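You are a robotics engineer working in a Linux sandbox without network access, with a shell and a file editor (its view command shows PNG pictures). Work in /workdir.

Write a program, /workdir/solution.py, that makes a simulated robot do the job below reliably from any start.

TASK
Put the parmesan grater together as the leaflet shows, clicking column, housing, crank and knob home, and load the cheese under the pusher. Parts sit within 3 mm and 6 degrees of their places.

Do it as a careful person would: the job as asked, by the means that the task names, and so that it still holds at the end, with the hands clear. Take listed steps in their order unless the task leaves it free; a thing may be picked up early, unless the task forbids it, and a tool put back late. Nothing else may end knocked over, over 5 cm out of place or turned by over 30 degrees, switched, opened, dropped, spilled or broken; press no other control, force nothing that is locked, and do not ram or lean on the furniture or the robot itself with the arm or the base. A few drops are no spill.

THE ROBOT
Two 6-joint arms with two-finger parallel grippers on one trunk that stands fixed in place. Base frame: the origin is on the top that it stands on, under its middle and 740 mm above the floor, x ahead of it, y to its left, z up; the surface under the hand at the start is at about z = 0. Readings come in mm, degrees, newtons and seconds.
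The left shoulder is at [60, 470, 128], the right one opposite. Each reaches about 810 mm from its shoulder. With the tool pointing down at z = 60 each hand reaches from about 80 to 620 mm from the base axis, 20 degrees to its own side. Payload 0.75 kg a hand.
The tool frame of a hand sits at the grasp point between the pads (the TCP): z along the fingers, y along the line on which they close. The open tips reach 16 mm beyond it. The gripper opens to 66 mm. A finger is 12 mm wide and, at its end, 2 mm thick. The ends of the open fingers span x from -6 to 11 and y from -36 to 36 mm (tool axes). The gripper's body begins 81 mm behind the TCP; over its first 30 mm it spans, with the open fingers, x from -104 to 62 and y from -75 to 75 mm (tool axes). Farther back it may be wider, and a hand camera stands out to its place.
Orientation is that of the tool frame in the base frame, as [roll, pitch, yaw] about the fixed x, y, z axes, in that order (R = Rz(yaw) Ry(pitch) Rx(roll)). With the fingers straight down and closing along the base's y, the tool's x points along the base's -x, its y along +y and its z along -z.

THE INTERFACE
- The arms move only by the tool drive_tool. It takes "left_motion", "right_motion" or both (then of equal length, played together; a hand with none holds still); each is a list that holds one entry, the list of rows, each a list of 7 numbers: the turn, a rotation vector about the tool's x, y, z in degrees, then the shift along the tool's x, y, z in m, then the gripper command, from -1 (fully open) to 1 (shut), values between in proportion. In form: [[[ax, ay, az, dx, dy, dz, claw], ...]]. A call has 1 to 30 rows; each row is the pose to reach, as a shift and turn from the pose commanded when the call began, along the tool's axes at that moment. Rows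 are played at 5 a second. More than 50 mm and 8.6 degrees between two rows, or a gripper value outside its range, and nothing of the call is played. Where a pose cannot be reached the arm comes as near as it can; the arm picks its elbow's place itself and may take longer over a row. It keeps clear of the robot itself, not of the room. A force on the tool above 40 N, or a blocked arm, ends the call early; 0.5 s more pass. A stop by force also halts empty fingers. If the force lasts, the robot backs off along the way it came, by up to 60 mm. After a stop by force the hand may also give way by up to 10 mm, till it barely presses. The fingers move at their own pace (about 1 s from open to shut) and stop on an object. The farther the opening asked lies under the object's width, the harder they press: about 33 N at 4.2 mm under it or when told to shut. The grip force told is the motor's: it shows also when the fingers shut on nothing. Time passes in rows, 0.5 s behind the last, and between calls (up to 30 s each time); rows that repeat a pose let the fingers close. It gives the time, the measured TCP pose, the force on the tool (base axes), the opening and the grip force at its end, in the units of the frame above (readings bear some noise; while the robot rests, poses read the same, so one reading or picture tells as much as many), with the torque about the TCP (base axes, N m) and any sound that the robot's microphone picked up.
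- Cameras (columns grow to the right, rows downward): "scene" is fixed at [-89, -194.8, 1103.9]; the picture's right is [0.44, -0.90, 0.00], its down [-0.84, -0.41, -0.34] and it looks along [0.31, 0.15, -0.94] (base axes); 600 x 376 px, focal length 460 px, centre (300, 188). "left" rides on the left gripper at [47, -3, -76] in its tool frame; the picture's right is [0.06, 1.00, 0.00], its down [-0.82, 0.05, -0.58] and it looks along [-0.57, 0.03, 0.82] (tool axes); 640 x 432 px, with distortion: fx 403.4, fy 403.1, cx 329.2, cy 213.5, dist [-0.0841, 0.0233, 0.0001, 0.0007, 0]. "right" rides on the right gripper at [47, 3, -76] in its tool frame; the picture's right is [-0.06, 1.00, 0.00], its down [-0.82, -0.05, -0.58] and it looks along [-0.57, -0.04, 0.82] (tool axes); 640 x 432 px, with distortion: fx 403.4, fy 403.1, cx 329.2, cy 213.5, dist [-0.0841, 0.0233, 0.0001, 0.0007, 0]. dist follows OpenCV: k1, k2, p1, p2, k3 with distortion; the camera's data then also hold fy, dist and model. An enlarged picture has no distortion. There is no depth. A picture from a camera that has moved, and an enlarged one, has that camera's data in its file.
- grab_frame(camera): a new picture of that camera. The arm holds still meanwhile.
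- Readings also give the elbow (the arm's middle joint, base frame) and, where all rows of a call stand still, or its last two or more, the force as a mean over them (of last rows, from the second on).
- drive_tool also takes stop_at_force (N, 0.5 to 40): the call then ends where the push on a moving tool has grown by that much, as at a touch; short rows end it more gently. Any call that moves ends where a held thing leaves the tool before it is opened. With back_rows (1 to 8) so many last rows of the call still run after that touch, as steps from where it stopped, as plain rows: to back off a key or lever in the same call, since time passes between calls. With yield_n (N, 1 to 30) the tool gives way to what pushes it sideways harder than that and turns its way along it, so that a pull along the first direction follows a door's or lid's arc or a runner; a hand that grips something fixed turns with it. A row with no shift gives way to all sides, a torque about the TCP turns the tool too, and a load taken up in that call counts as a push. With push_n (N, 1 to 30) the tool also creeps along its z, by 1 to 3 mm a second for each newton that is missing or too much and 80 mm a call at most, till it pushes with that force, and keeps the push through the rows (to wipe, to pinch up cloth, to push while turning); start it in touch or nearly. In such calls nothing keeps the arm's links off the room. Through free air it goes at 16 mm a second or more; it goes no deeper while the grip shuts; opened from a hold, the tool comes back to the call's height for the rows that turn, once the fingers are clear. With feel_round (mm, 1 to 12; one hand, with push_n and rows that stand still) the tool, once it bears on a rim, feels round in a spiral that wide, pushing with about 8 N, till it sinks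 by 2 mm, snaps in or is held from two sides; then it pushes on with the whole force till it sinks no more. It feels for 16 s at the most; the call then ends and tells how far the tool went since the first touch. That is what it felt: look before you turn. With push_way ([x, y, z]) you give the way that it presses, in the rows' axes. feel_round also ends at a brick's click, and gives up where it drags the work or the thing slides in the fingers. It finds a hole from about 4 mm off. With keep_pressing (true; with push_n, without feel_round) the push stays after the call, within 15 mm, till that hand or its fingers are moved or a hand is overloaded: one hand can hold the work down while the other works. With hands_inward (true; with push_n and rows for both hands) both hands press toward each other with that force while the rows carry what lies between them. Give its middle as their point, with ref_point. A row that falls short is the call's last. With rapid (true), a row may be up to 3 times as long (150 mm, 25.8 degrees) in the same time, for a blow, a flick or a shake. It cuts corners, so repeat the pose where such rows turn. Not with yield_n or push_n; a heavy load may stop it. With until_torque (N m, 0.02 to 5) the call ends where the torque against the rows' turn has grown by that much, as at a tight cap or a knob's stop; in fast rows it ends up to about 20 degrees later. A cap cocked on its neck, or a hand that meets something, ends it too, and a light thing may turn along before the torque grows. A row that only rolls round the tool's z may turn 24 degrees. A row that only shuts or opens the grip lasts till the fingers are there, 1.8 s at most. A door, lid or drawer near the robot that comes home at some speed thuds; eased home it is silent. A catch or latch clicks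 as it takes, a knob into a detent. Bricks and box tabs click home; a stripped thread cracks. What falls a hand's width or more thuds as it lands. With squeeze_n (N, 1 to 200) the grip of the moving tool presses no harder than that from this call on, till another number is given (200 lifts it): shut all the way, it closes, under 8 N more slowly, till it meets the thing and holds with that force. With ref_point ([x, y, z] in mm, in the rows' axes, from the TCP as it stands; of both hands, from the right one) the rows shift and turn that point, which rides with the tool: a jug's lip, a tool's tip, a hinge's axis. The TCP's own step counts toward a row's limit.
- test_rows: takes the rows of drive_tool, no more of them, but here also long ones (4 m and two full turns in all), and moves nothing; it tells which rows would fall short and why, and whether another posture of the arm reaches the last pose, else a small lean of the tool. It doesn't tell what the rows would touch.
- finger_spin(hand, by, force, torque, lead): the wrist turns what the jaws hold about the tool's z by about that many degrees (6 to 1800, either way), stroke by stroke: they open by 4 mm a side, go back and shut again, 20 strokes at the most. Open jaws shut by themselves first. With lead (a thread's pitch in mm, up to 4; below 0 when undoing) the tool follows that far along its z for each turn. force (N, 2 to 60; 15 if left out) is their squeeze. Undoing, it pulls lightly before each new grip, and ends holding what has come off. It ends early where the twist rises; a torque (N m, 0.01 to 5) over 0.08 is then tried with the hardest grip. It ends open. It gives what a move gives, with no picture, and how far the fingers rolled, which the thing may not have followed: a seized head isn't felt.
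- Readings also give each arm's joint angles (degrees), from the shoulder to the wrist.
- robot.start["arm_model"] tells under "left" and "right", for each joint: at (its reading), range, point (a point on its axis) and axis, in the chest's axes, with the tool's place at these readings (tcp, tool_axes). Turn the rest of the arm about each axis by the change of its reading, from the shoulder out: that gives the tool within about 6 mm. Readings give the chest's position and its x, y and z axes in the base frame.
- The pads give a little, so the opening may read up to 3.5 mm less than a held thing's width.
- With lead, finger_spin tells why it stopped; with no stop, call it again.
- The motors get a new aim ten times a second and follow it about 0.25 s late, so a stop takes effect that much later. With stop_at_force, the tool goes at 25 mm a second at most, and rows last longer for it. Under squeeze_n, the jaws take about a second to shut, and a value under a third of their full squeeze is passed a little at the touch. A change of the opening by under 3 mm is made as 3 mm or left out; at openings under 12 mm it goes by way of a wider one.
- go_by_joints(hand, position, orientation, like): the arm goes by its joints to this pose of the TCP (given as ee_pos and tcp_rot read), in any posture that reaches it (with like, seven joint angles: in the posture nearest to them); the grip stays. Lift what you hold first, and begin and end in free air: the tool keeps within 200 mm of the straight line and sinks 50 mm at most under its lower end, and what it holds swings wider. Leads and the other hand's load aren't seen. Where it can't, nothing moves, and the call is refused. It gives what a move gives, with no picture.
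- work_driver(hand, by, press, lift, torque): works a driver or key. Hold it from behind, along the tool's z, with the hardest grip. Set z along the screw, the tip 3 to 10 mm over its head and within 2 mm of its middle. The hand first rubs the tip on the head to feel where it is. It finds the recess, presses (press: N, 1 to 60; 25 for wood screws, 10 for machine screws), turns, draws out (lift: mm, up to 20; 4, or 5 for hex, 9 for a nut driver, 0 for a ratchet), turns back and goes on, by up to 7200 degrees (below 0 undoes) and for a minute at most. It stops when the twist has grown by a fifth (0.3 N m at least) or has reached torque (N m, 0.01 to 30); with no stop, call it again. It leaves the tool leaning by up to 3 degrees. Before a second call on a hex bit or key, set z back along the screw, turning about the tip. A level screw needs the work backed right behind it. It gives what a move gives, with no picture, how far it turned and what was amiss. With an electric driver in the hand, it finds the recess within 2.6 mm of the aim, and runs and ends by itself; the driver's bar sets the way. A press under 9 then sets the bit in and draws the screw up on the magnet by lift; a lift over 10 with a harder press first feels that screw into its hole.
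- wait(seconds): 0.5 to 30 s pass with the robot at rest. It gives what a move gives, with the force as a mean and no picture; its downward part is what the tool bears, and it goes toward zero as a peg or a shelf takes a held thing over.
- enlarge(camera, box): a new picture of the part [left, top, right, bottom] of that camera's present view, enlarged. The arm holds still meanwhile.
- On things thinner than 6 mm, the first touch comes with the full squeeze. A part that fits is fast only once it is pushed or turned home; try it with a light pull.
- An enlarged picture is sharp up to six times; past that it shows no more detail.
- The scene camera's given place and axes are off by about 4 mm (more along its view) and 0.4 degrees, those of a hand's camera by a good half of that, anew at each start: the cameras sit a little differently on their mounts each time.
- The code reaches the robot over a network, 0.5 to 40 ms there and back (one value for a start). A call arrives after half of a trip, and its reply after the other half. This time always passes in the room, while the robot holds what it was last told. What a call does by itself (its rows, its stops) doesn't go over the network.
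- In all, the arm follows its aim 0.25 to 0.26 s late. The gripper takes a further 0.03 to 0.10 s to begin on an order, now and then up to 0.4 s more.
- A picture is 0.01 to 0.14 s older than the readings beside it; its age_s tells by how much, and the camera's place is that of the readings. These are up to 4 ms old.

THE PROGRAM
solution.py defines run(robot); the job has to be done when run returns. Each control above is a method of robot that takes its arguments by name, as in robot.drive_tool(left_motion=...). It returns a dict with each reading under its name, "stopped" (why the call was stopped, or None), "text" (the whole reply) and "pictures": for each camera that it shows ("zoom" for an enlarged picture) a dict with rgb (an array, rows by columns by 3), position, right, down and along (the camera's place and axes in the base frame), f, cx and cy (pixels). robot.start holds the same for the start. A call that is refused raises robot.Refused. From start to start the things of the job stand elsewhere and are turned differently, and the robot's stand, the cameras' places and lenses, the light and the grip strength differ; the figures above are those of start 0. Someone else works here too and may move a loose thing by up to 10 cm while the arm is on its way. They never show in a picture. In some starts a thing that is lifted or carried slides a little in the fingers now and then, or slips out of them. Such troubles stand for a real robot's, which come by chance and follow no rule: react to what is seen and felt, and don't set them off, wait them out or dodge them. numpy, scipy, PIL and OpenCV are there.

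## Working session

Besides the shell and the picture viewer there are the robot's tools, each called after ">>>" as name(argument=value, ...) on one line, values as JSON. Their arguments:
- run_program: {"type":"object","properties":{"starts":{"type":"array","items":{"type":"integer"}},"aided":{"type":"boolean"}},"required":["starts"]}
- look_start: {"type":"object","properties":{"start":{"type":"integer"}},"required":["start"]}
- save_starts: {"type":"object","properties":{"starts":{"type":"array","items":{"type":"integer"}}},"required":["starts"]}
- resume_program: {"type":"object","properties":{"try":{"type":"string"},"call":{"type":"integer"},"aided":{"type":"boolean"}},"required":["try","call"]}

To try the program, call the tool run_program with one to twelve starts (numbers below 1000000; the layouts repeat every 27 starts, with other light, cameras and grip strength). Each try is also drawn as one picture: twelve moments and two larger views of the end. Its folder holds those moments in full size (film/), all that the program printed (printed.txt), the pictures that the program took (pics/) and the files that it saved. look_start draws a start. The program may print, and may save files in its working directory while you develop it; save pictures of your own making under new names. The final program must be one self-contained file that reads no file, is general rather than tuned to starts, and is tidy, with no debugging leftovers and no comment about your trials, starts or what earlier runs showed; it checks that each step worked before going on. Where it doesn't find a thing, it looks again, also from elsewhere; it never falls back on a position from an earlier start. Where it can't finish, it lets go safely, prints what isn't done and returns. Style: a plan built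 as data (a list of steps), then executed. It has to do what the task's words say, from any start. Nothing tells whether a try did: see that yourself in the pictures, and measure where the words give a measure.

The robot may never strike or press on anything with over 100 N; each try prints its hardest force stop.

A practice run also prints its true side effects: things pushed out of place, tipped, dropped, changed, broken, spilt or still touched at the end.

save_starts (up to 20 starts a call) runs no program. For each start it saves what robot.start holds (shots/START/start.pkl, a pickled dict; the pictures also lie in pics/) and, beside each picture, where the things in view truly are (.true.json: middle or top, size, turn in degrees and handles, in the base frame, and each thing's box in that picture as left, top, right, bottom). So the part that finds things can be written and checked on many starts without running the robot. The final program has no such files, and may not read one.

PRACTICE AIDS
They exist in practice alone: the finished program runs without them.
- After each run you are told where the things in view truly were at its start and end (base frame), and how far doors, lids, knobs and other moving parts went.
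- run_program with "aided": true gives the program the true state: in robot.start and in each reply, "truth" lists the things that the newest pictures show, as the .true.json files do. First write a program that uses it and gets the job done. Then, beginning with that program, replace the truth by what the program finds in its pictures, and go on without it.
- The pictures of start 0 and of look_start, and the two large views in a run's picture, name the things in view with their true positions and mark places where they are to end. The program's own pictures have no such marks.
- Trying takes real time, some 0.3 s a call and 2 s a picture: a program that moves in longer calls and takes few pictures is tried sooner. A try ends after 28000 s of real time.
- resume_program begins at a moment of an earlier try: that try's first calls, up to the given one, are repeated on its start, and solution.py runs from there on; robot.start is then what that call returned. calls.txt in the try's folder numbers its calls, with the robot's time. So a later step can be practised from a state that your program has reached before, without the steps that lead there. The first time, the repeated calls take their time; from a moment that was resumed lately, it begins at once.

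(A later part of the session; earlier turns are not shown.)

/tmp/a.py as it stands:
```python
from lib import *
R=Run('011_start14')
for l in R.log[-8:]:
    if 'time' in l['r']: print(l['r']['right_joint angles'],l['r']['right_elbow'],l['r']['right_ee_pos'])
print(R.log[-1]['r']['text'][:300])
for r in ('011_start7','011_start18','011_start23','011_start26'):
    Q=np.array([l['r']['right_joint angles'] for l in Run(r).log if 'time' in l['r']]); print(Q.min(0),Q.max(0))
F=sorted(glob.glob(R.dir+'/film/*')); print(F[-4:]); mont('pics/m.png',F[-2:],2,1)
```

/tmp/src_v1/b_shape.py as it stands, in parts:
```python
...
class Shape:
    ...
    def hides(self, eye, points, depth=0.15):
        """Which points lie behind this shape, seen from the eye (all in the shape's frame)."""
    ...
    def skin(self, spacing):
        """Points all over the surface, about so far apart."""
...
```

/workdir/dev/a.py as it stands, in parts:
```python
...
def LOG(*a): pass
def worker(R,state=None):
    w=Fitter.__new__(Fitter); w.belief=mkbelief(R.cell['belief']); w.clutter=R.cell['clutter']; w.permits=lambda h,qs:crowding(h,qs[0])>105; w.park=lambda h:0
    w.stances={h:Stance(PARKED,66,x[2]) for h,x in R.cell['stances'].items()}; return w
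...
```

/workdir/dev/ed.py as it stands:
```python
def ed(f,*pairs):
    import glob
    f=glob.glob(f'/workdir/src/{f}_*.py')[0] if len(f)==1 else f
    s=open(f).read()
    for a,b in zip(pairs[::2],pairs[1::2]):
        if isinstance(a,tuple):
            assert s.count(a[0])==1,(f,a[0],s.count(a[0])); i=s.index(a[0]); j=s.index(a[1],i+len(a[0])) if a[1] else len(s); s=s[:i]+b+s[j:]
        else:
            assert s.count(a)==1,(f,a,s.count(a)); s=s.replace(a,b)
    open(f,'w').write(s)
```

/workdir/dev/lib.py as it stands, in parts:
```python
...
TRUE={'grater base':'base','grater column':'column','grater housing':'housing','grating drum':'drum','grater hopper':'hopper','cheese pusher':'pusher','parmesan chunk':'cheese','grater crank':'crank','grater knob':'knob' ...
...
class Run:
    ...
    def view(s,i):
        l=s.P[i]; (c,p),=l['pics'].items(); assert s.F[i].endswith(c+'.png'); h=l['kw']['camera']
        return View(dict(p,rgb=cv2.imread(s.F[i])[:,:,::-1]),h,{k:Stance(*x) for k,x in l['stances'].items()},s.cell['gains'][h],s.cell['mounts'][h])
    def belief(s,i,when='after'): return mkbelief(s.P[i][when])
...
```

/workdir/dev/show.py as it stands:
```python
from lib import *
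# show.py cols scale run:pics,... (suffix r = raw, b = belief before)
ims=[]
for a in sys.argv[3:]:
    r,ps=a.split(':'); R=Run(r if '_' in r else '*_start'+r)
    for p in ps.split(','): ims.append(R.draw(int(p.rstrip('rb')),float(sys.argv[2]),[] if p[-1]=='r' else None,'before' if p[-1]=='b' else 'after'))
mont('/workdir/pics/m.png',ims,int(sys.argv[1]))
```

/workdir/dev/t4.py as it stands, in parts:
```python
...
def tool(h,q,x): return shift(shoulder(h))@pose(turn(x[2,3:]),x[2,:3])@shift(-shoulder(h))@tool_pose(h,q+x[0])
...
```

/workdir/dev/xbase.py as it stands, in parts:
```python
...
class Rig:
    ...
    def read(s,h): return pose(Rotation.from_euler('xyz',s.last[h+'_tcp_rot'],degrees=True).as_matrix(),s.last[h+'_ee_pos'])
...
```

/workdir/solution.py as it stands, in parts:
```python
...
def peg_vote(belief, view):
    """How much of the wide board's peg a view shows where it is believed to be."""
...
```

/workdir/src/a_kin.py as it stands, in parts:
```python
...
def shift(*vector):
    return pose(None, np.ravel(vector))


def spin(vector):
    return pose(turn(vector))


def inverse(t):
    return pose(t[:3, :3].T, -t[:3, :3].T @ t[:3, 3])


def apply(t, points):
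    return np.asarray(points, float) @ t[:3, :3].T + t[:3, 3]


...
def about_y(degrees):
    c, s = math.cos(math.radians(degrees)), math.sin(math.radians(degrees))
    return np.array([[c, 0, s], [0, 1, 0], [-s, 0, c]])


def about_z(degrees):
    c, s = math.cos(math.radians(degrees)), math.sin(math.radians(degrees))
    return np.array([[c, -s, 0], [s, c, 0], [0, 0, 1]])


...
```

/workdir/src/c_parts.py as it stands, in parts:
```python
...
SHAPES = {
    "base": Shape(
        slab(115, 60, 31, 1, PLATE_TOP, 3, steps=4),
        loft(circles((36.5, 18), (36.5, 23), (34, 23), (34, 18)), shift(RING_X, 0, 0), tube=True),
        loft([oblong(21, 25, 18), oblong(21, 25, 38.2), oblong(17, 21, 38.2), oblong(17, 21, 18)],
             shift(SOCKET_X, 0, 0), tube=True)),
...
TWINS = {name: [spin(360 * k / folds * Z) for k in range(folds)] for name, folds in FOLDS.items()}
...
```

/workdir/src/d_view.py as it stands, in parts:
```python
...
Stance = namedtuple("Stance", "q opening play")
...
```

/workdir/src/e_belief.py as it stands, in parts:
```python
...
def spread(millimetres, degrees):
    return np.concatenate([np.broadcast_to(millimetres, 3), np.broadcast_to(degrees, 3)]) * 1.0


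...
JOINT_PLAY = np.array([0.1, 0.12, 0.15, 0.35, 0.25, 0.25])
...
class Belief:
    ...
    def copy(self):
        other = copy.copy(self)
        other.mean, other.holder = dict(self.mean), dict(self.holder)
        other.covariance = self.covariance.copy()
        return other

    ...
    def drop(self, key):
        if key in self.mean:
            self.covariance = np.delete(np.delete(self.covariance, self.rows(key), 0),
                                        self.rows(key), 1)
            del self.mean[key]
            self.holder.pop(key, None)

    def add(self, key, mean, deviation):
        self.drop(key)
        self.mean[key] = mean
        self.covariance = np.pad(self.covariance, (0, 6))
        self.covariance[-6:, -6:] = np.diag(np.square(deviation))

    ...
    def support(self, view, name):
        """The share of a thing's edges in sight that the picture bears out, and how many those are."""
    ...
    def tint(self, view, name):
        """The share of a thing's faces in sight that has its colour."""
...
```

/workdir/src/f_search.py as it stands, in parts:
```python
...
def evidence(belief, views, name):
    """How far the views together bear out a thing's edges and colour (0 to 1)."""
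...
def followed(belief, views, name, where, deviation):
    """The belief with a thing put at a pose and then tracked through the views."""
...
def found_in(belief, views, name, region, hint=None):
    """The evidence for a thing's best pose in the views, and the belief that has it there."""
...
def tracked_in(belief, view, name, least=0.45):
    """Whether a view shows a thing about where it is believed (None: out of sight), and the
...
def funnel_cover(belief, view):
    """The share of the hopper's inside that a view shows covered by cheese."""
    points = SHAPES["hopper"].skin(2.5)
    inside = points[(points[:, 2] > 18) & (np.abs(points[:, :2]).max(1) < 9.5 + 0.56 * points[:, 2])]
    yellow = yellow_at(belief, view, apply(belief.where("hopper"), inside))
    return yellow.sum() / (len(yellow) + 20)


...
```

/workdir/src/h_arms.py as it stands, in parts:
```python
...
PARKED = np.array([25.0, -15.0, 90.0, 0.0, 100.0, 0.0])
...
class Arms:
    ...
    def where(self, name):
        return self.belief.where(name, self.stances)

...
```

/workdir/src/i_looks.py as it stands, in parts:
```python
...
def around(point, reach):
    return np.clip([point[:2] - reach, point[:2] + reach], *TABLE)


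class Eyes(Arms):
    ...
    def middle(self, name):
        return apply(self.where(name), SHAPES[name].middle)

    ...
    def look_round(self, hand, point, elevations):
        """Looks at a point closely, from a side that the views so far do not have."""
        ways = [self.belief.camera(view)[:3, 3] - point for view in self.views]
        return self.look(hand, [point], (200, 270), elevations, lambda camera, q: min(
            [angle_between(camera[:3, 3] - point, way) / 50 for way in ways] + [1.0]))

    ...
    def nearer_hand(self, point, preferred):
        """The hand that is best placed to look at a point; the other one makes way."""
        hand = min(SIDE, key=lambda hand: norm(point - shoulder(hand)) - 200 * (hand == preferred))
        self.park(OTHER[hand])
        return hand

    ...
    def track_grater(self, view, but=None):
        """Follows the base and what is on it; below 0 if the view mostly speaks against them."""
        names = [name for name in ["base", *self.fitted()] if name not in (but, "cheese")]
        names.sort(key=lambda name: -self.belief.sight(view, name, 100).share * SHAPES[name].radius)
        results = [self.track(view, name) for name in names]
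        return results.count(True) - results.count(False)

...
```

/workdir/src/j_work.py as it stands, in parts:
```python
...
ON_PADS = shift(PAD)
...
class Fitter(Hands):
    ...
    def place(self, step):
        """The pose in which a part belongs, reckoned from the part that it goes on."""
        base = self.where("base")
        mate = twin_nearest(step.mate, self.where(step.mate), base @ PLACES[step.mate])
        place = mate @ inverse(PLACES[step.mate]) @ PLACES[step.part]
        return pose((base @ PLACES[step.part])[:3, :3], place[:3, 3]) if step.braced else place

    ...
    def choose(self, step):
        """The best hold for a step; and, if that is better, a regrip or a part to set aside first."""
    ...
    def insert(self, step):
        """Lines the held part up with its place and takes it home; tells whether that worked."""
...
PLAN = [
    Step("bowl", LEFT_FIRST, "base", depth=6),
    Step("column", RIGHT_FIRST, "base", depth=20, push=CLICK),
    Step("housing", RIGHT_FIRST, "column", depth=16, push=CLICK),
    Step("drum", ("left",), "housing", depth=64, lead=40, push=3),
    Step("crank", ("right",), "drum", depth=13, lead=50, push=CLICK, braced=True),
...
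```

```bash
cd /workdir/dev && cat a.py && for r in 016_start3 017_start37 018_start38; do echo == $r; grep -n -E "inserted cheese|vote cheese|STEP pusher|inserted pusher|sits pusher|MISHAP" ../runs/$r/trace.txt | head -20; done; python ch.py 2>&1 | head -40
```

```text
from lib import *
def LOG(*a): pass
def worker(R,state=None):
    w=Fitter.__new__(Fitter); w.belief=mkbelief(R.cell['belief']); w.clutter=R.cell['clutter']; w.permits=lambda h,qs:crowding(h,qs[0])>105; w.park=lambda h:0
    w.stances={h:Stance(PARKED,66,x[2]) for h,x in R.cell['stances'].items()}; return w
if __name__=='__main__':
  for st in (7,18,23,26):
    R=Run(f'011_start{st}'); w=worker(R); out=[]
    if st==23: w.belief.mean['housing']=w.belief.mean['housing']@spin(180*Z)
    for step in PLAN:
        t=time.time(); h,p,o=w.choose(step)
        out.append('%s %s %.1f %s %.0fs'%(step.part,f"{h.hand} {o}",h.cost,'REGRIP %.1f %.1f %s'%(p.cost,p.hold.cost,p.tool[:3,3].round()) if p else '',time.time()-t))
        w.belief.put(step.part,PLACES[step.part],spread(1,1),'base')
    print(st,len(w.clutter),'|'.join(out))
== 016_start3
65:118 p36 179s MISHAP the column is no longer where it was confirm assemble>fetch>regrip>take>grip>confirm
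77:137 p43 215s MISHAP there is no clear way for the right arm travel assemble>fit>travel
473:542 p135 782s MISHAP stopped in row 6 (left hand): the held thing left the tool; the commanded pose is now the measured one commanded assemble>fetch>lift>slide>follow>drive>commanded
481:553 p137 803s vote cheese -1.0
518:592 p147 854s inserted cheese [ 1.05 47.48  0.33] 0.88 False
526:598 p148 864s vote cheese 1.0
527:598 p148 864s STEP pusher
562:632 p158 918s inserted pusher [1.64 1.65 0.56] -2.85 False
570:637 p160 923s sits pusher 0.24 0.1 3.09
== 017_start37
242:254 p79 401s MISHAP the crank is no longer where it was confirm assemble>fetch>take>grip>confirm
443:432 p117 647s MISHAP the crank does not go in fit assemble>fit
462:466 p123 718s MISHAP stopped in row 6 (right hand): the held thing left the tool; the commanded pose is now the measured one commanded assemble>fetch>lift>slide>follow>drive>commanded
786:778 p199 1158s MISHAP stopped in row 6 (left hand): the held thing left the tool; the commanded pose is now the measured one commanded assemble>fetch>lift>slide>follow>drive>commanded
796:789 p201 1177s vote cheese -1.0
842:824 p212 1224s inserted cheese [ 2.42 45.49  0.6 ] -0.22 False
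850:830 p213 1233s vote cheese 1.0
851:830 p213 1233s STEP pusher
893:874 p224 1305s inserted pusher [1.39 3.84 0.42] 0.88 False
907:879 p226 1310s sits pusher 4.48 -1.32 3.05
915:882 p227 1316s sits pusher 3.76 -1.36 2.49
926:884 p228 1321s sits pusher 3.1 -1.18 2.08
927:884 p228 1321s MISHAP the pusher does not sit in its place verify assemble>verify
931:892 p231 1341s sits pusher 0.7 -0.22 1.03
945:894 p233 1341s sits pusher 1.23 -0.61 1.46
== 018_start38
451:468 p130 720s inserted cheese [ 1.08 43.26  0.55] -5.25 False
460:474 p131 728s vote cheese 1.0
461:474 p131 728s STEP pusher
490:498 p141 765s MISHAP the right hand does not get where it should settle assemble>fit><genexpr>>insert>settle
529:541 p152 830s MISHAP the right hand does not get where it should settle assemble>fit><genexpr>>insert>settle
566:581 p163 892s MISHAP the right hand does not get where it should settle assemble>fit><genexpr>>insert>settle
602:622 p174 958s MISHAP the right hand does not get where it should settle assemble>fit><genexpr>>insert>settle
642:666 p186 1020s MISHAP the right hand does not get where it should settle assemble>fit><genexpr>>insert>settle
680:709 p197 1081s MISHAP the right hand does not get where it should settle assemble>fit><genexpr>>insert>settle
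719:753 p208 1152s MISHAP the right hand does not get where it should settle assemble>fit><genexpr>>insert>settle
758:801 p219 1219s MISHAP the right hand does not get where it should settle assemble>fit><genexpr>>insert>settle
795:847 p230 1288s MISHAP the right hand does not get where it should settle assemble>fit><genexpr>>insert>settle
14 69:0.00 67:0.00 32:0.00 31:0.00 38:0.00 31:0.00
18 70:0.00 83:0.00 19:0.00 81:0.00 18:0.00 87:0.00
t3 78:0.07 24:0.27 24:0.25 49:0.00 24:0.00
t5 67:0.00 20:0.00 20:0.00 80:0.00 20:0.00
t7 70:0.00 83:0.00 21:0.00 83:0.00 21:0.00 86:0.00
28 67:0.00 82:0.00 19:0.00 80:0.00 19:0.00 80:0.00
37 68:0.05 19:0.33 19:0.00 83:0.00 19:0.00 56:0.00
40 67:0.00 81:0.00 22:0.00 81:0.00 22:0.00 81:0.00
42 84:0.00 81:0.00 20:0.00 80:0.00 20:0.00 79:0.00
48 82:0.00 82:0.00 19:0.00 81:0.00 19:0.00 80:0.00
49 76:0.03 67:0.00 23:0.00 23:0.00 82:0.00 22:0.00
50 67:0.00 23:0.00 23:0.00 80:0.00 22:0.00
53 67:0.00 65:0.00 19:0.00 64:0.00 19:0.00 63:0.10
73 73:0.00 18:0.00 18:0.00 80:0.00 19:0.00
33 72:0.00 82:0.00 20:0.00 81:0.00 20:0.00 79:0.00
37 75:0.00 67:0.00 30:0.00 55:0.00 30:0.00 54:0.00
38 73:0.04 81:0.00 21:0.29 82:0.00 21:0.25 81:0.01
44 73:0.00 67:0.00 20:0.00 64:0.00 20:0.00 62:0.00
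52 82:0.00 18:0.00 18:0.00 81:0.00 19:0.00
0.4454659195297185 [ 5.56 -1.07  0.97] [ 0.05 -0.14  0.99]
6.334248534775659 left None None [-0.  0. 33.]
0.3081458684452325 [-11.43  50.67  -4.15] [-0.11 -0.42  0.9 ]
0.09499199997143752 [-0.29  0.08  3.89] [-0. -0.  1.]
```

```bash
cd /workdir && for r in 016_start3 017_start37; do awk '/inserted cheese/{f=1} f' runs/$r/trace.txt | grep -E "track p[0-9]+ \w+ hopper" | head -6; done; rm -f pics/m.png; python dev/show.py 3 1 016_start3:155r,157r,160r 017_start37:220r,222r 018_start38:139r
```

```text
598 p148 864s track p148 left hopper True [0.64 1.   0.78] [-0.84 -0.16  0.76]
617 p156 905s track p156 right hopper True [0.82 1.   0.77] [-0.85 -0.19  0.66]
620 p158 906s track p158 right hopper True [0.86 0.91 0.8 ] [-0.79 -0.19  0.7 ]
636 p159 923s track p159 left hopper True [0.72 0.16 0.69] [-0.83 -1.19  0.72]
637 p160 923s track p160 right hopper True [0.93 0.77 0.92] [-0.87 -1.2   0.73]
830 p213 1233s track p213 left hopper True [0.73 0.96 0.73] [ 0.23 -1.5  -1.29]
855 p221 1289s track p221 right hopper True [0.8  1.   0.76] [ 0.27 -1.41 -1.39]
858 p223 1291s track p223 right hopper True [0.89 0.88 0.99] [ 0.23 -0.41 -1.32]
878 p225 1310s track p225 left hopper True [0.87 0.41 0.98] [ 0.28 -1.39 -1.28]
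879 p226 1310s track p226 right hopper True [0.89 0.81 0.99] [ 0.22 -1.34 -1.23]
882 p227 1316s track p227 left hopper True [0.88 0.62 0.91] [ 0.17 -1.33 -1.03]
```

View /workdir/pics/m.png

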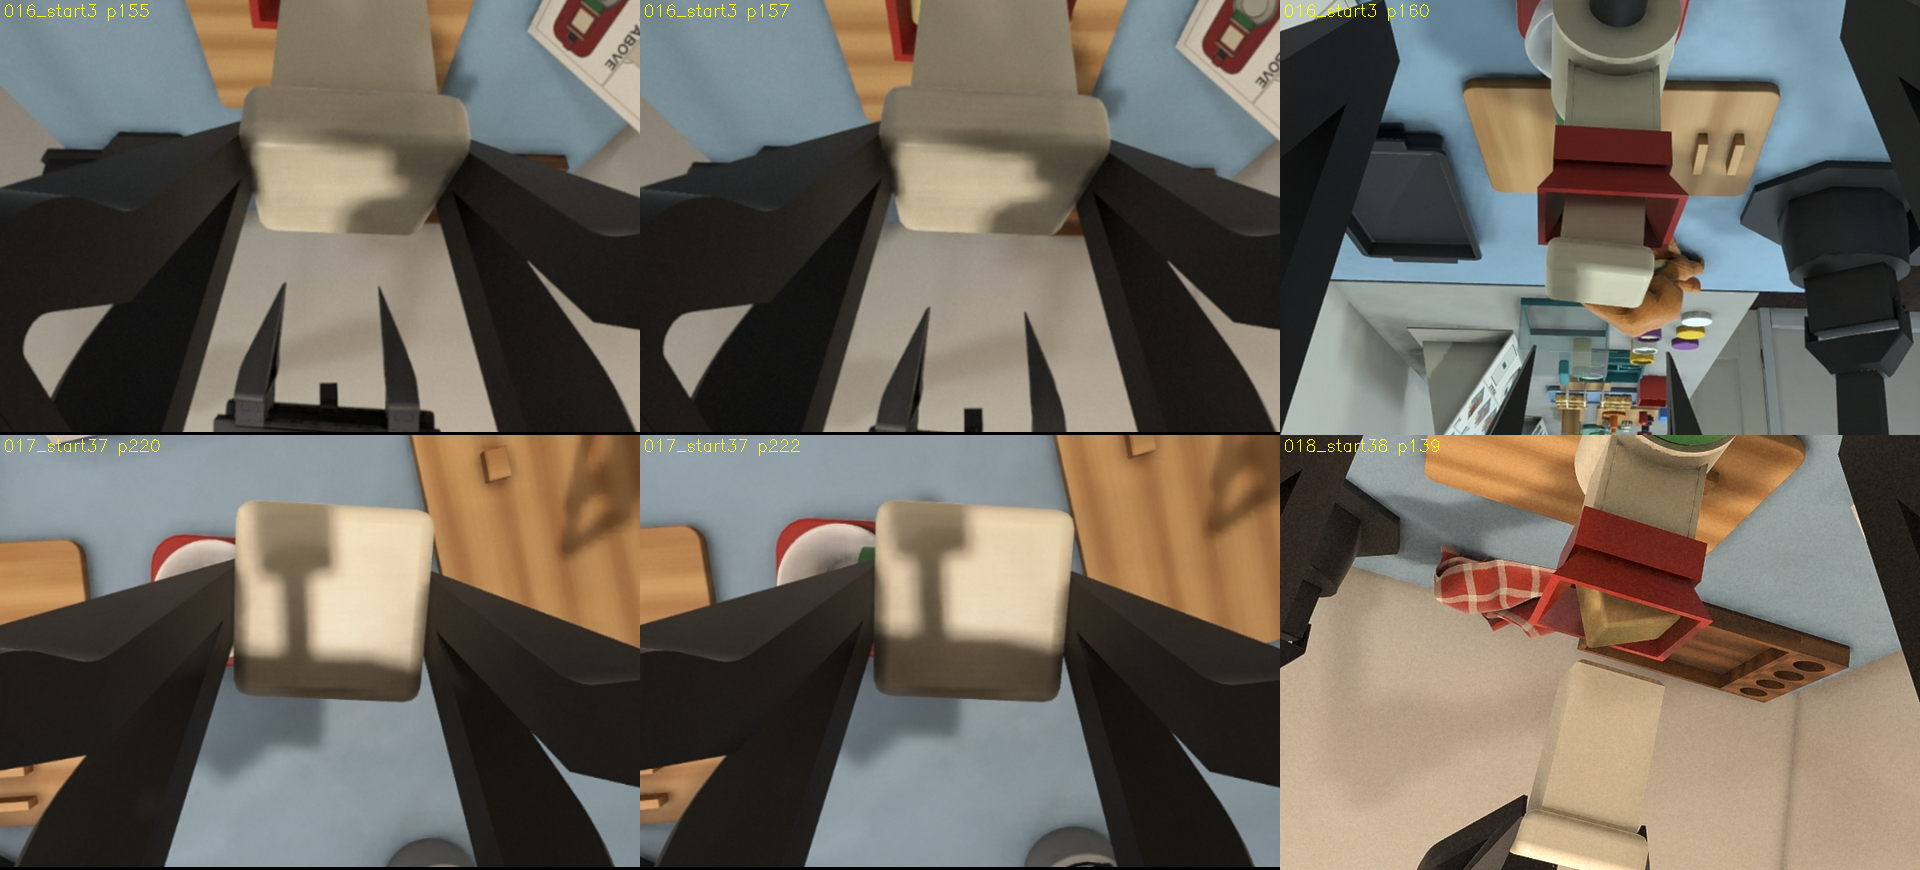

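```bash
cd /workdir && rm -f pics/m.png; python dev/show.py 3 1 016_start3:148r,156r,158r 017_start37:213r,221r,223r
```

```text
(no output)
```

View /workdir/pics/m.png

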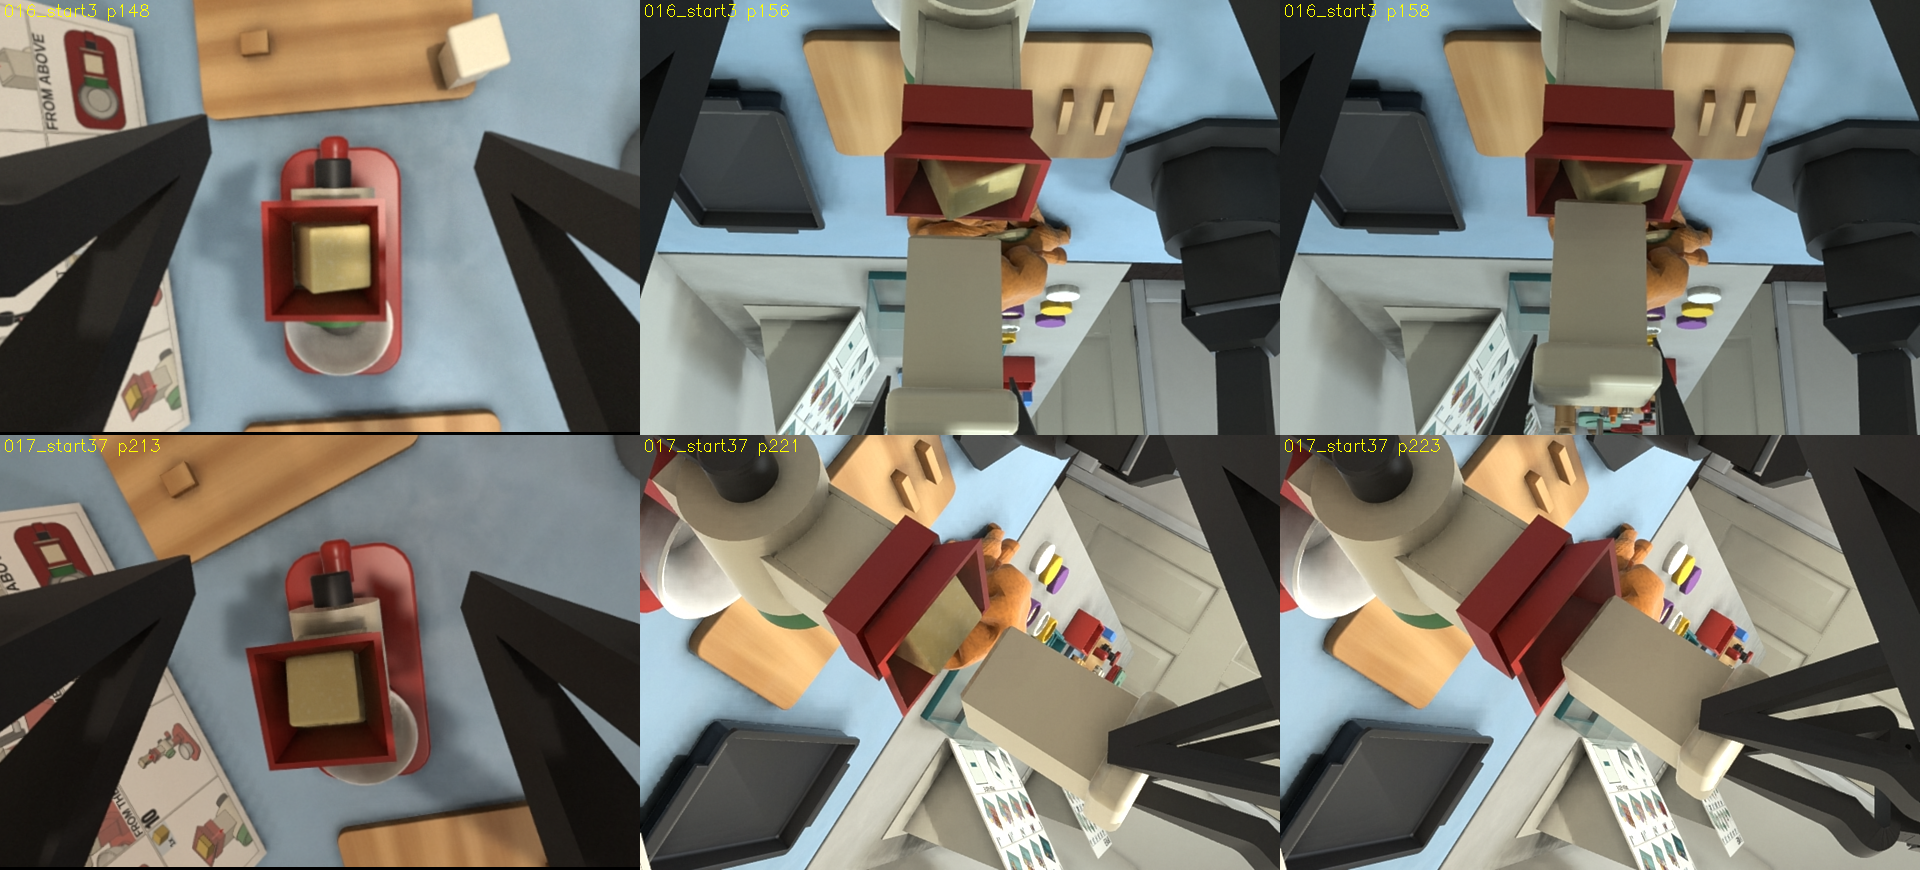

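```bash
cd /workdir/dev && cat > ch2.py <<'E'
from a import *
for r,p in (('016_start3',148),('017_start37',213),('018_start38',131)):
    R=Run(r); T={TRUE.get(t['name']):t for t in R.P[p]['r']['truth']}
    h=T['hopper']; c=T['cheese']; H=shift(h['centre'])@spin(h['yaw']*Z)@shift(0,0,-16)
    print(r,apply(inverse(H),np.array(c['centre'])),c)
E
python ch2.py
```

```text
016_start3 [ 1.16 -2.94 20.  ] {'name': 'parmesan chunk', 'centre': [322.0, 30.0, 210.0], 'size': [31.0, 31.0, 31.0], 'yaw': -93.0, 'tilt': 114, 'foot_top_z': [190.0, 231.0]}
017_start37 [-2.5   1.33 21.  ] {'name': 'parmesan chunk', 'centre': [305.0, 39.0, 211.0], 'size': [31.0, 31.0, 31.0], 'yaw': 73.0, 'tilt': 24, 'foot_top_z': [190.0, 231.0]}
018_start38 [ 3.   -0.05 20.  ] {'name': 'parmesan chunk', 'centre': [317.0, 55.0, 210.0], 'size': [31.0, 31.0, 31.0], 'yaw': -179.0, 'tilt': 24, 'foot_top_z': [190.0, 231.0]}
```

```bash
cd /workdir/dev && cat > ch2.py <<'E'
from a import *
for r,ps in (('016_start3',(148,156)),('017_start37',(213,221)),('018_start38',(131,139))):
    R=Run(r); T={TRUE.get(t['name']):t for t in R.P[ps[0]]['r']['truth']}
    B=R.belief(ps[-1]); V=[R.view(p) for p in ps]; B.drop('cheese')
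    for v in V:
        for x in v.stances.values():
            if x.play not in B.mean: B.add(x.play,np.zeros(6),JOINT_PLAY)
        B=tracked_in(B,v,'hopper')[1]
    B.drop('pusher')
    print(r,'true',np.subtract(T['cheese']['centre'],T['hopper']['centre']))
    res=[]
    for tw in TWINS['hopper']:
        w=B.where('hopper')@tw@shift(3,0,20.5)@spin(24*Y)@shift(0,0,-15.5)
        b=followed(B,V,'cheese',w,spread(1,2)); res.append((evidence(b,V,'cheese'),b))
        print('  ',round(evidence(b,V,'cheese'),2),[round(evidence(followed(B,[v],'cheese',w,spread(1,2)),[v],'cheese'),2) for v in V],[(round(b.support(v,'cheese')[0],2),round(b.tint(v,'cheese'),2)) for v in V],apply(b.where('cheese'),15.5*Z)-apply(b.where('hopper'),16*Z),b.where('cheese')[2,:3])
    b=max(res,key=lambda x:x[0])[1]
    sc,b2=found_in(B,V,'cheese',around(b.where('cheese')[:3,3],60),b.where('cheese')); print(' found',sc,apply(b2.where('cheese'),15.5*Z)-apply(b2.where('hopper'),16*Z),b2.where('cheese')[2,:3])
    w=worker(R); w.belief=b.copy(); w.stances={h:Stance(PARKED,66,x.play) for h,x in V[-1].stances.items()}
    h,p,o=w.choose(PLAN[7]); print(h.cost,h.hand,p and p.cost,o, h.hand and (inverse(b.where('cheese'))@h.tool@ON_PADS)[:3,3],h.hand and h.tool[:3,1:3].T)
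E
python ch2.py; cat ../src/d_view.py
```

```text
016_start3 true [-3. -1.  4.]
   0.09 [0.08, 0.07] [(0.1, 0.76), (0.2, 0.38)] [-0.15 -2.97  4.52] [-0.4   0.    0.92]
   0.25 [0.34, 0.02] [(0.46, 0.7), (0.08, 0.33)] [ 2.73 -0.22  4.51] [-0.41  0.1   0.9 ]
   0.08 [0.09, 0.04] [(0.11, 0.71), (0.08, 0.45)] [0.13 3.02 4.48] [-0.41 -0.    0.91]
   0.58 [0.52, 0.48] [(0.7, 0.62), (0.68, 0.6)] [-2.27 -1.39  3.89] [-0.42 -0.02  0.91]
 found 0.545791861177529 [-2.55  0.1   2.52] [-0.39 -0.1   0.91]
inf None None None None None
017_start37 true [-2. -2.  5.]
   0.26 [0.34, 0.03] [(0.45, 0.71), (0.05, 0.55)] [0.55 2.16 4.47] [-0.41 -0.09  0.91]
   0.34 [0.46, 0.07] [(0.71, 0.97), (0.11, 0.77)] [ 0.5  -7.41  4.61] [-0.31 -0.09  0.95]
   0.65 [0.61, 0.47] [(0.79, 0.98), (0.81, 0.81)] [-2.06 -1.57  3.61] [-0.39 -0.01  0.92]
   0.23 [0.31, 0.05] [(0.47, 0.85), (0.07, 0.7)] [ 0.18 -6.63  4.36] [-0.38  0.12  0.92]
 found 0.5766379847177728 [-1.15 -2.28  4.28] [-0.39  0.09  0.92]
7.49347598823154 left None None [ 0.  0. 33.] [[-0.96  0.28  0.01]
 [-0.04 -0.12 -0.99]]
018_start38 true [3. 0. 4.]
   0.11 [0.12, 0.06] [(0.15, 0.86), (0.11, 0.56)] [ 0.11 -3.    4.5 ] [-0.41 -0.    0.91]
   0.72 [0.67, 0.52] [(0.94, 0.98), (0.71, 0.81)] [ 2.42 -0.68  3.33] [-0.39 -0.02  0.92]
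   0.1 [0.06, 0.11] [(0.08, 0.84), (0.24, 0.51)] [-0.09  3.    4.5 ] [-0.41  0.    0.91]
   0.24 [0.33, 0.07] [(0.45, 0.77), (0.08, 0.57)] [-0.3  -0.67  4.62] [-0.42  0.01  0.91]
 found 0.7253862143886166 [ 2.45 -0.7   3.31] [-0.39  0.02 -0.92]
4.944613806916369 left None None [ 0.  0. 33.] [[ 0.05 -1.    0.02]
 [ 0.12 -0.02 -0.99]]


# ----------------------------------------------------------------------------------------------
# Pictures: their edges and colours, and how well poses of a shape match them
# ----------------------------------------------------------------------------------------------
# An arm at one moment: its joint readings, its opening and the key of its joints' play.
Stance = namedtuple("Stance", "q opening play")
TABLE_TINT = np.array([-0.12, 0.0, 0.06])


def camera_pose(picture):
    axes = np.column_stack([picture["right"], picture["down"], picture["along"]])
    return pose(Rotation.from_matrix(axes).as_matrix(), picture["position"])


def white_balance(picture):
    """Gains that give the table, the bluest thing in the picture, its known tint."""
    pixels = np.log(cv2.blur(np.float32(picture["rgb"]), (5, 5))[::4, ::4].reshape(-1, 3) + 1)
    pixels = pixels[pixels[:, 1] > math.log(50)]
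    blue = pixels[:, 2] - pixels[:, 0]
    table = np.median((pixels - pixels[:, 1:2])[blue > np.percentile(blue, 95) - 0.1], axis=0)
    return np.exp(TABLE_TINT - table).astype(np.float32)


def ramp(value, none, full):
    return np.clip((value - none) / (full - none), 0, 1)


class View:
    """One picture of a hand's camera, freed of distortion."""

    def __init__(self, picture, hand, stances, gains, mount):
        self.hand, self.stances, self.f = hand, stances, picture["f"]
        self.centre = np.array([picture["cx"], picture["cy"]]) - 0.5
        self.image, self.gains = np.ascontiguousarray(picture["rgb"], np.uint8), gains
        if picture.get("dist") is not None:
            lens, ideal = (np.array([[self.f, 0, self.centre[0]], [0, fy, self.centre[1]], [0, 0, 1]])
                           for fy in (picture["fy"], self.f))
            self.image = cv2.undistort(self.image, lens, np.array(picture["dist"]), None, ideal)
        self.free = np.zeros(self.image.shape[:2], np.uint8)
        self.free[4:-4, 4:-4] = 1
        for quad in gripper_shape(round(stances[hand].opening)).quads:
            if quad[:, 2].max() > -60:
                corners = np.int32(self.pixels(apply(inverse(mount), quad)))
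                cv2.fillConvexPoly(self.free, cv2.convexHull(corners), 0)

    def pixels(self, points):
        return self.f * points[..., :2] / np.maximum(points[..., 2:], 5.0) + self.centre

    def cells(self, x, y, z):
        """Flat indices of the pixels of points in the camera's frame, kept within the picture."""
        rows, columns = self.free.shape
        scale = np.float32(self.f) / np.maximum(z, np.float32(0.01))
        u = np.clip(x * scale + np.float32(self.centre[0] + 0.5), 0, columns - 1).astype(np.int32)
        v = np.clip(y * scale + np.float32(self.centre[1] + 0.5), 0, rows - 1).astype(np.int32)
        return v * columns + u

    @lru_cache(maxsize=14)
    def gradients(self):
        """The colour gradients in 64ths, and the size of those that the grain alone makes."""
        smooth = cv2.GaussianBlur(np.float32(self.image), (0, 0), 0.9)
        gx, gy = (np.int16(8 * cv2.Sobel(smooth, -1, *way)) for way in ((1, 0), (0, 1)))
        return gx, gy, max(0.4, float(np.median(np.linalg.norm(gx[::3, ::3], axis=2))) / 64)

    @lru_cache(maxsize=14)
    def edge_distances(self):
        """For eight directions, the distance to the nearest edge in quarter pixels."""
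        gx, gy, grain = self.gradients()
        edge = np.nonzero(cv2.Canny(gx, gy, 64 * (0.7 + 1.3 * grain), 64 * (1.5 + 2 * grain),
                                    L2gradient=True))
        gx, gy = np.float32(gx[edge]), np.float32(gy[edge])
        angles = np.arctan2(2 * (gx * gy).sum(1), (gx * gx - gy * gy).sum(1))
        blank, result = np.ones_like(self.free), []
        for direction in np.arange(8) * math.pi / 4:
            blank[edge] = np.cos(angles - direction) < 0.75
            distance = np.minimum(cv2.distanceTransform(blank, cv2.DIST_L2, 3), 64)
            result.append(cv2.convertScaleAbs(distance, alpha=4))
        return result

    @lru_cache(maxsize=14)
    def edge_map(self, level):
        """Nearness to an edge of each direction, less what clutter would give by chance."""
        width = 2 ** (level / 1.5)
        table = np.uint8(120 * np.exp(-np.arange(256) / 4 / (1.5 * width)))
        near = [cv2.LUT(distance, table) for distance in self.edge_distances()]
        size = (int(8 * width) + 9,) * 2
        return np.ravel([cv2.addWeighted(m, 1, cv2.blur(m, size), -0.7, 0, dtype=cv2.CV_8S)
                         for m in near])

    @lru_cache(maxsize=50)
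    def colour(self, name):
        """How much each pixel is of a colour, from 0 to 100."""
        if name == "glossy black":
            return np.maximum(self.colour("black"), np.uint8(0.55 * self.colour("pale")))
        r, g, b = cv2.split(cv2.GaussianBlur(self.image * self.gains, (0, 0), 1.0) + 4)
        red, blue, light = np.log(r / g), np.log(b / g), np.maximum(np.maximum(r, g), b)
        table = ramp(blue - red, 0.04, 0.1) * ramp(blue, -0.06, -0.02) * ramp(light, 45, 60)
        if table.mean() > 0.02:
            light *= 150 / np.clip(np.percentile(light[table > 0][::16], 70), 100, 220)
        rules = {
            "table": lambda: table,
            "green": lambda: ramp(red, -0.1, -0.2) * ramp(blue, -0.1, -0.2),
            "red": lambda: ramp(red + blue, 0.1, 0.2) * ramp(red, 0.2, 0.3),
            "wood": lambda: ramp(red, 0.17, 0.24) * ramp(red + blue, 0.15, 0.05) * ramp(light, 95, 125),
            "yellow": lambda: (ramp(red + 0.6 * blue, -0.06, -0.11) * ramp(red, -0.1, 0)
                               * ramp(light, 70, 100)),
            "dull yellow": lambda: (ramp(red + 0.6 * blue, 0, -0.06) * ramp(blue, -0.15, -0.22)
                                    * ramp(red, -0.1, 0) * ramp(light, 45, 65)),
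            "shaded yellow": lambda: (ramp(blue, -0.28, -0.35) * ramp(red, 0.36, 0.28)
                                      * ramp(light, 30, 45)),
            "pale": lambda: ramp(red, 0.27, 0.2) * ramp(red, -0.06, -0.02) * ramp(light, 40, 60),
            "black": lambda: ramp(light, 85, 65) * ramp(red, 0.45, 0.3),
            "steel": lambda: ramp(red, 0.27, 0.2) * (1 - table)}
        return np.uint8(100 * rules[name]())

    def spots(self, poses, points):
        """Pixel indices of points (poses x 3 x points) of a thing at poses in the camera's frame."""
        return self.cells(*np.moveaxis(poses[:, :3, :3] @ points + poses[:, :3, 3:], 1, 0))

    def edge_match(self, poses, cells, across, tolerance):
        normals = poses[:, :2, :3] @ across
        bins = (np.arctan2(normals[:, 1], normals[:, 0]) * np.float32(8 / math.pi)
                + np.float32(16.5)).astype(np.int32) & 7
        level = int(np.clip(round(1.5 * math.log2(tolerance)), 0, 7))
        return self.edge_map(level)[bins * self.free.size + cells] / np.float32(100)

    def edges_near(self, pixels, normals, reach):
        """Offsets and weights of the strongest edges along the normal of each pixel."""
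        steps = np.arange(-int(reach) - 1, int(reach) + 2)
        grid = np.float32(pixels[:, None] + steps[:, None] * normals[:, None])
        gx, gy, grain = self.gradients()
        gx, gy = (cv2.remap(g, grid, None, cv2.INTER_LINEAR) / 64 for g in (gx, gy))
        nx, ny = normals[:, 0, None, None], normals[:, 1, None, None]
        across = np.linalg.norm(gx * nx + gy * ny, axis=2)
        along = np.linalg.norm(gx * ny - gy * nx, axis=2)[:, 1:-1]
        before, here, after = across[:, :-2], across[:, 1:-1], across[:, 2:]
        strength = np.maximum(here - 2 * along - 1.2 * grain, 0)
        strength *= (here > before) & (here >= after)
        offsets = steps[1:-1] + np.clip(
            0.5 * (before - after) / np.minimum(before - 2 * here + after, -1e-6), -1, 1)
        best = np.argsort(-strength, 1)[:, :3]
        strength = np.take_along_axis(strength, best, 1)
        return np.take_along_axis(offsets, best, 1), strength / (strength + 2.5)
```

```bash
cd /workdir/dev && cat > /tmp/e.py <<'E'
import sys; sys.path.insert(0,'/workdir/dev')
from ed import ed
ed('c','''    "cheese": [((0, 0, 28.5), Y, 31), ((0, 0, 33), Y, 31)],''','''    "cheese": [((0, 0, 28.5), Y, 31), ((0, 0, 33), Y, 31), ((9, 0, 31), Y, 31), ((-9, 0, 31), Y, 31)],''')
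ed('f','''def mouth_vote(''','''def wedged_cheese(belief, views):
    """The belief with the cheese caught on that side of the chute's top which the views bear out."""
    caught = shift(3, 0, 20.5) @ spin(24 * Y) @ shift(-SHAPES["cheese"].middle)
    trials = [followed(belief, views, "cheese", belief.where("hopper") @ twin @ caught, spread(1, 2))
              for twin in TWINS["hopper"]]
    return max(trials, key=lambda trial: evidence(trial, views, "cheese"))


def mouth_vote(''')
ed('j',('''        hand, stuck = self.nearer_hand''','''        for _ in range(3):
            view = self.look_round(hand, apply(place, 31'''),'''        hand = self.nearer_hand(place[:3, 3], None)
        view = self.look_round(hand, self.middle("hopper"), (25, 45))
        self.track_grater(view)
        LOG("vote funnel", funnel_cover(self.belief, view))  # DEV
        if funnel_cover(self.belief, view) > 0.15:
            self.track_grater(self.look_round(hand, self.middle("hopper"), (55, 85)))
            self.belief = wedged_cheese(self.belief, self.views)
            return False
''')
E
python /tmp/e.py; python ch2.py | grep -A2 found; cat > ch3.py <<'E'
from a import *
# predicted funnel cover of a wedged cheese by view direction
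H=SHAPES['hopper']; pts=H.skin(2.5); ins=pts[(pts[:, 2] > 18) & (np.abs(pts[:, :2]).max(1) < 9.5 + 0.56 * pts[:, 2])]
c=shift(3, 0, 20.5) @ spin(24 * Y) @ shift(-SHAPES["cheese"].middle)
for el in (20,25,30,35,40,45,55,65):
    o=[]
    for az in range(0,181,30):
        eye=16*Z+230*about_z(az)@about_y(-el)@X
        vis=ins[~H.hides(eye,ins,0.5)]; cov=SHAPES['cheese'].hides(apply(inverse(c),eye),apply(inverse(c),vis),0.5)
        o.append(cov.sum()/(len(vis)+20))
    print(el,np.array(o))
E
python ch3.py
```

```text
 found 0.545791861177529 [-2.55  0.1   2.52] [-0.39 -0.1   0.91]
9.929715781194624 left None None [-9. -0. 31.] [[-0.04 -1.   -0.02]
 [ 0.17  0.01 -0.99]]
--
 found 0.6314211065297999 [-2.08 -1.52  3.61] [-0.38 -0.01  0.92]
5.695662692521045 left None None [-9.  0. 31.] [[-0.96  0.29  0.01]
 [-0.04 -0.12 -0.99]]
--
 found 0.7193443674335118 [ 2.45 -0.7   3.3 ] [0.39 0.02 0.92]
4.936831583626839 left None None [ 0.  0. 33.] [[ 0.05 -1.    0.02]
 [ 0.12 -0.01 -0.99]]
20 [0.29 0.57 0.49 0.34 0.44 0.52 0.28]
25 [0.26 0.54 0.44 0.34 0.44 0.44 0.2 ]
30 [0.22 0.42 0.37 0.3  0.43 0.38 0.16]
35 [0.18 0.36 0.3  0.29 0.41 0.35 0.15]
40 [0.15 0.23 0.19 0.28 0.28 0.24 0.14]
45 [0.12 0.18 0.17 0.26 0.27 0.22 0.14]
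55 [0.06 0.07 0.14 0.22 0.19 0.14 0.14]
65 [0.02 0.07 0.14 0.15 0.16 0.13 0.11]
```

```bash
cd /workdir && sed -i 's/self.middle("hopper"), (25, 45))/self.middle("hopper"), (17, 30))/; s/funnel_cover(self.belief, view) > 0.15/funnel_cover(self.belief, view) > 0.1/' src/j_work.py && grep -H " peg " runs/018*/trace.txt; grep -H -E "inserted (crank|knob)" runs/018*/trace.txt; grep -H MISHAP runs/018*/trace.txt | grep -v start38 | cut -c1-220
```

```text
runs/018_start31/trace.txt:49 p21 83s peg -1.0 119.42 17.38
runs/018_start33/trace.txt:50 p21 94s peg 1.0 0.13 128.51
runs/018_start36/trace.txt:49 p21 82s peg -1.0 0.0 3.99
runs/018_start37/trace.txt:49 p21 86s peg -1.0 34.02 29.49
runs/018_start38/trace.txt:50 p21 85s peg -1.0 78.78 21.02
runs/018_start44/trace.txt:51 p21 84s peg -1.0 140.72 10.24
runs/018_start47/trace.txt:51 p21 85s peg 1.0 10.89 115.2
runs/018_start52/trace.txt:50 p21 91s peg -1.0 113.08 6.75
runs/018_start33/trace.txt:298 p87 443s inserted crank [0.56 1.25 0.54] 0.38 True
runs/018_start33/trace.txt:363 p103 539s inserted knob [1.4  0.06 0.48] -0.4 True
runs/018_start37/trace.txt:334 p100 538s inserted crank [ 0.57 -2.2   0.16] -0.77 True
runs/018_start37/trace.txt:394 p116 622s inserted knob [ 1.33 -0.14  0.54] -0.71 True
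runs/018_start38/trace.txt:316 p88 486s inserted crank [ 1.55 -1.98  0.31] -1.79 True
runs/018_start38/trace.txt:381 p104 593s inserted knob [ 1.19 -1.53  0.35] -1.32 True
runs/018_start44/trace.txt:331 p93 516s inserted crank [ 1.36 -0.74  0.15] -1.25 True
runs/018_start44/trace.txt:395 p114 617s inserted knob [ 0.58 -0.64  0.08] -0.52 True
runs/018_start52/trace.txt:287 p89 469s inserted crank [ 1.25 -0.5   0.37] 0.38 True
runs/018_start52/trace.txt:349 p105 566s inserted knob [ 2.34 -2.18  0.35] -1.18 True
runs/018_start37/trace.txt:250 p77 396s MISHAP the crank is no longer where it was confirm assemble>fetch>take>grip>confirm
```

```bash
cd /workdir && cat > /tmp/e.py <<'E'
import sys; sys.path.insert(0,'/workdir/dev')
from ed import ed
ed('i',('''        """Settles at which end of the wide board''','''                self.belief = followed(self.belief, self.views, name, turned'''),'''        """Settles at which end of the wide board its peg stands: in doubt, at the far one."""
        name, turned = "wide board", self.belief.copy()
        if name in turned.holder:
            turned.mean[name] = self.where(name) @ spin(180 * Z)
            LOG("peg", self.where(name)[0, 1], sum(peg_vote(self.belief, v) for v in self.views), sum(peg_vote(turned, v) for v in self.views))  # DEV
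            vote = sum(peg_vote(turned, view) - peg_vote(self.belief, view) for view in self.views)
            if vote > 15 * self.where(name)[0, 1]:
''')
E
python /tmp/e.py; sed -n '/def find_peg/,/def find_leaflet/p' src/i_looks.py; cat src/*.py dev/trace.py > solution.py; python -c "import ast;ast.parse(open('solution.py').read())"; cat /tmp/mem.pid; ps -p $(cat /tmp/mem.pid); df -h /workdir | tail -1
```

```text
    def find_peg(self):
        """Settles at which end of the wide board its peg stands: in doubt, at the far one."""
        name, turned = "wide board", self.belief.copy()
        if name in turned.holder:
            turned.mean[name] = self.where(name) @ spin(180 * Z)
            LOG("peg", self.where(name)[0, 1], sum(peg_vote(self.belief, v) for v in self.views), sum(peg_vote(turned, v) for v in self.views))  # DEV
            vote = sum(peg_vote(turned, view) - peg_vote(self.belief, view) for view in self.views)
            if vote > 15 * self.where(name)[0, 1]:
                self.belief = followed(self.belief, self.views, name, turned.where(name),
                                       spread([1, 1, 0.1], [0.03, 0.03, 0.3]))

    def find_leaflet(self):
5488
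  PID TTY          TIME CMD
 5488 ?        00:00:00 bash
/dev/vda        252G  5.4G   76G   7% /
```

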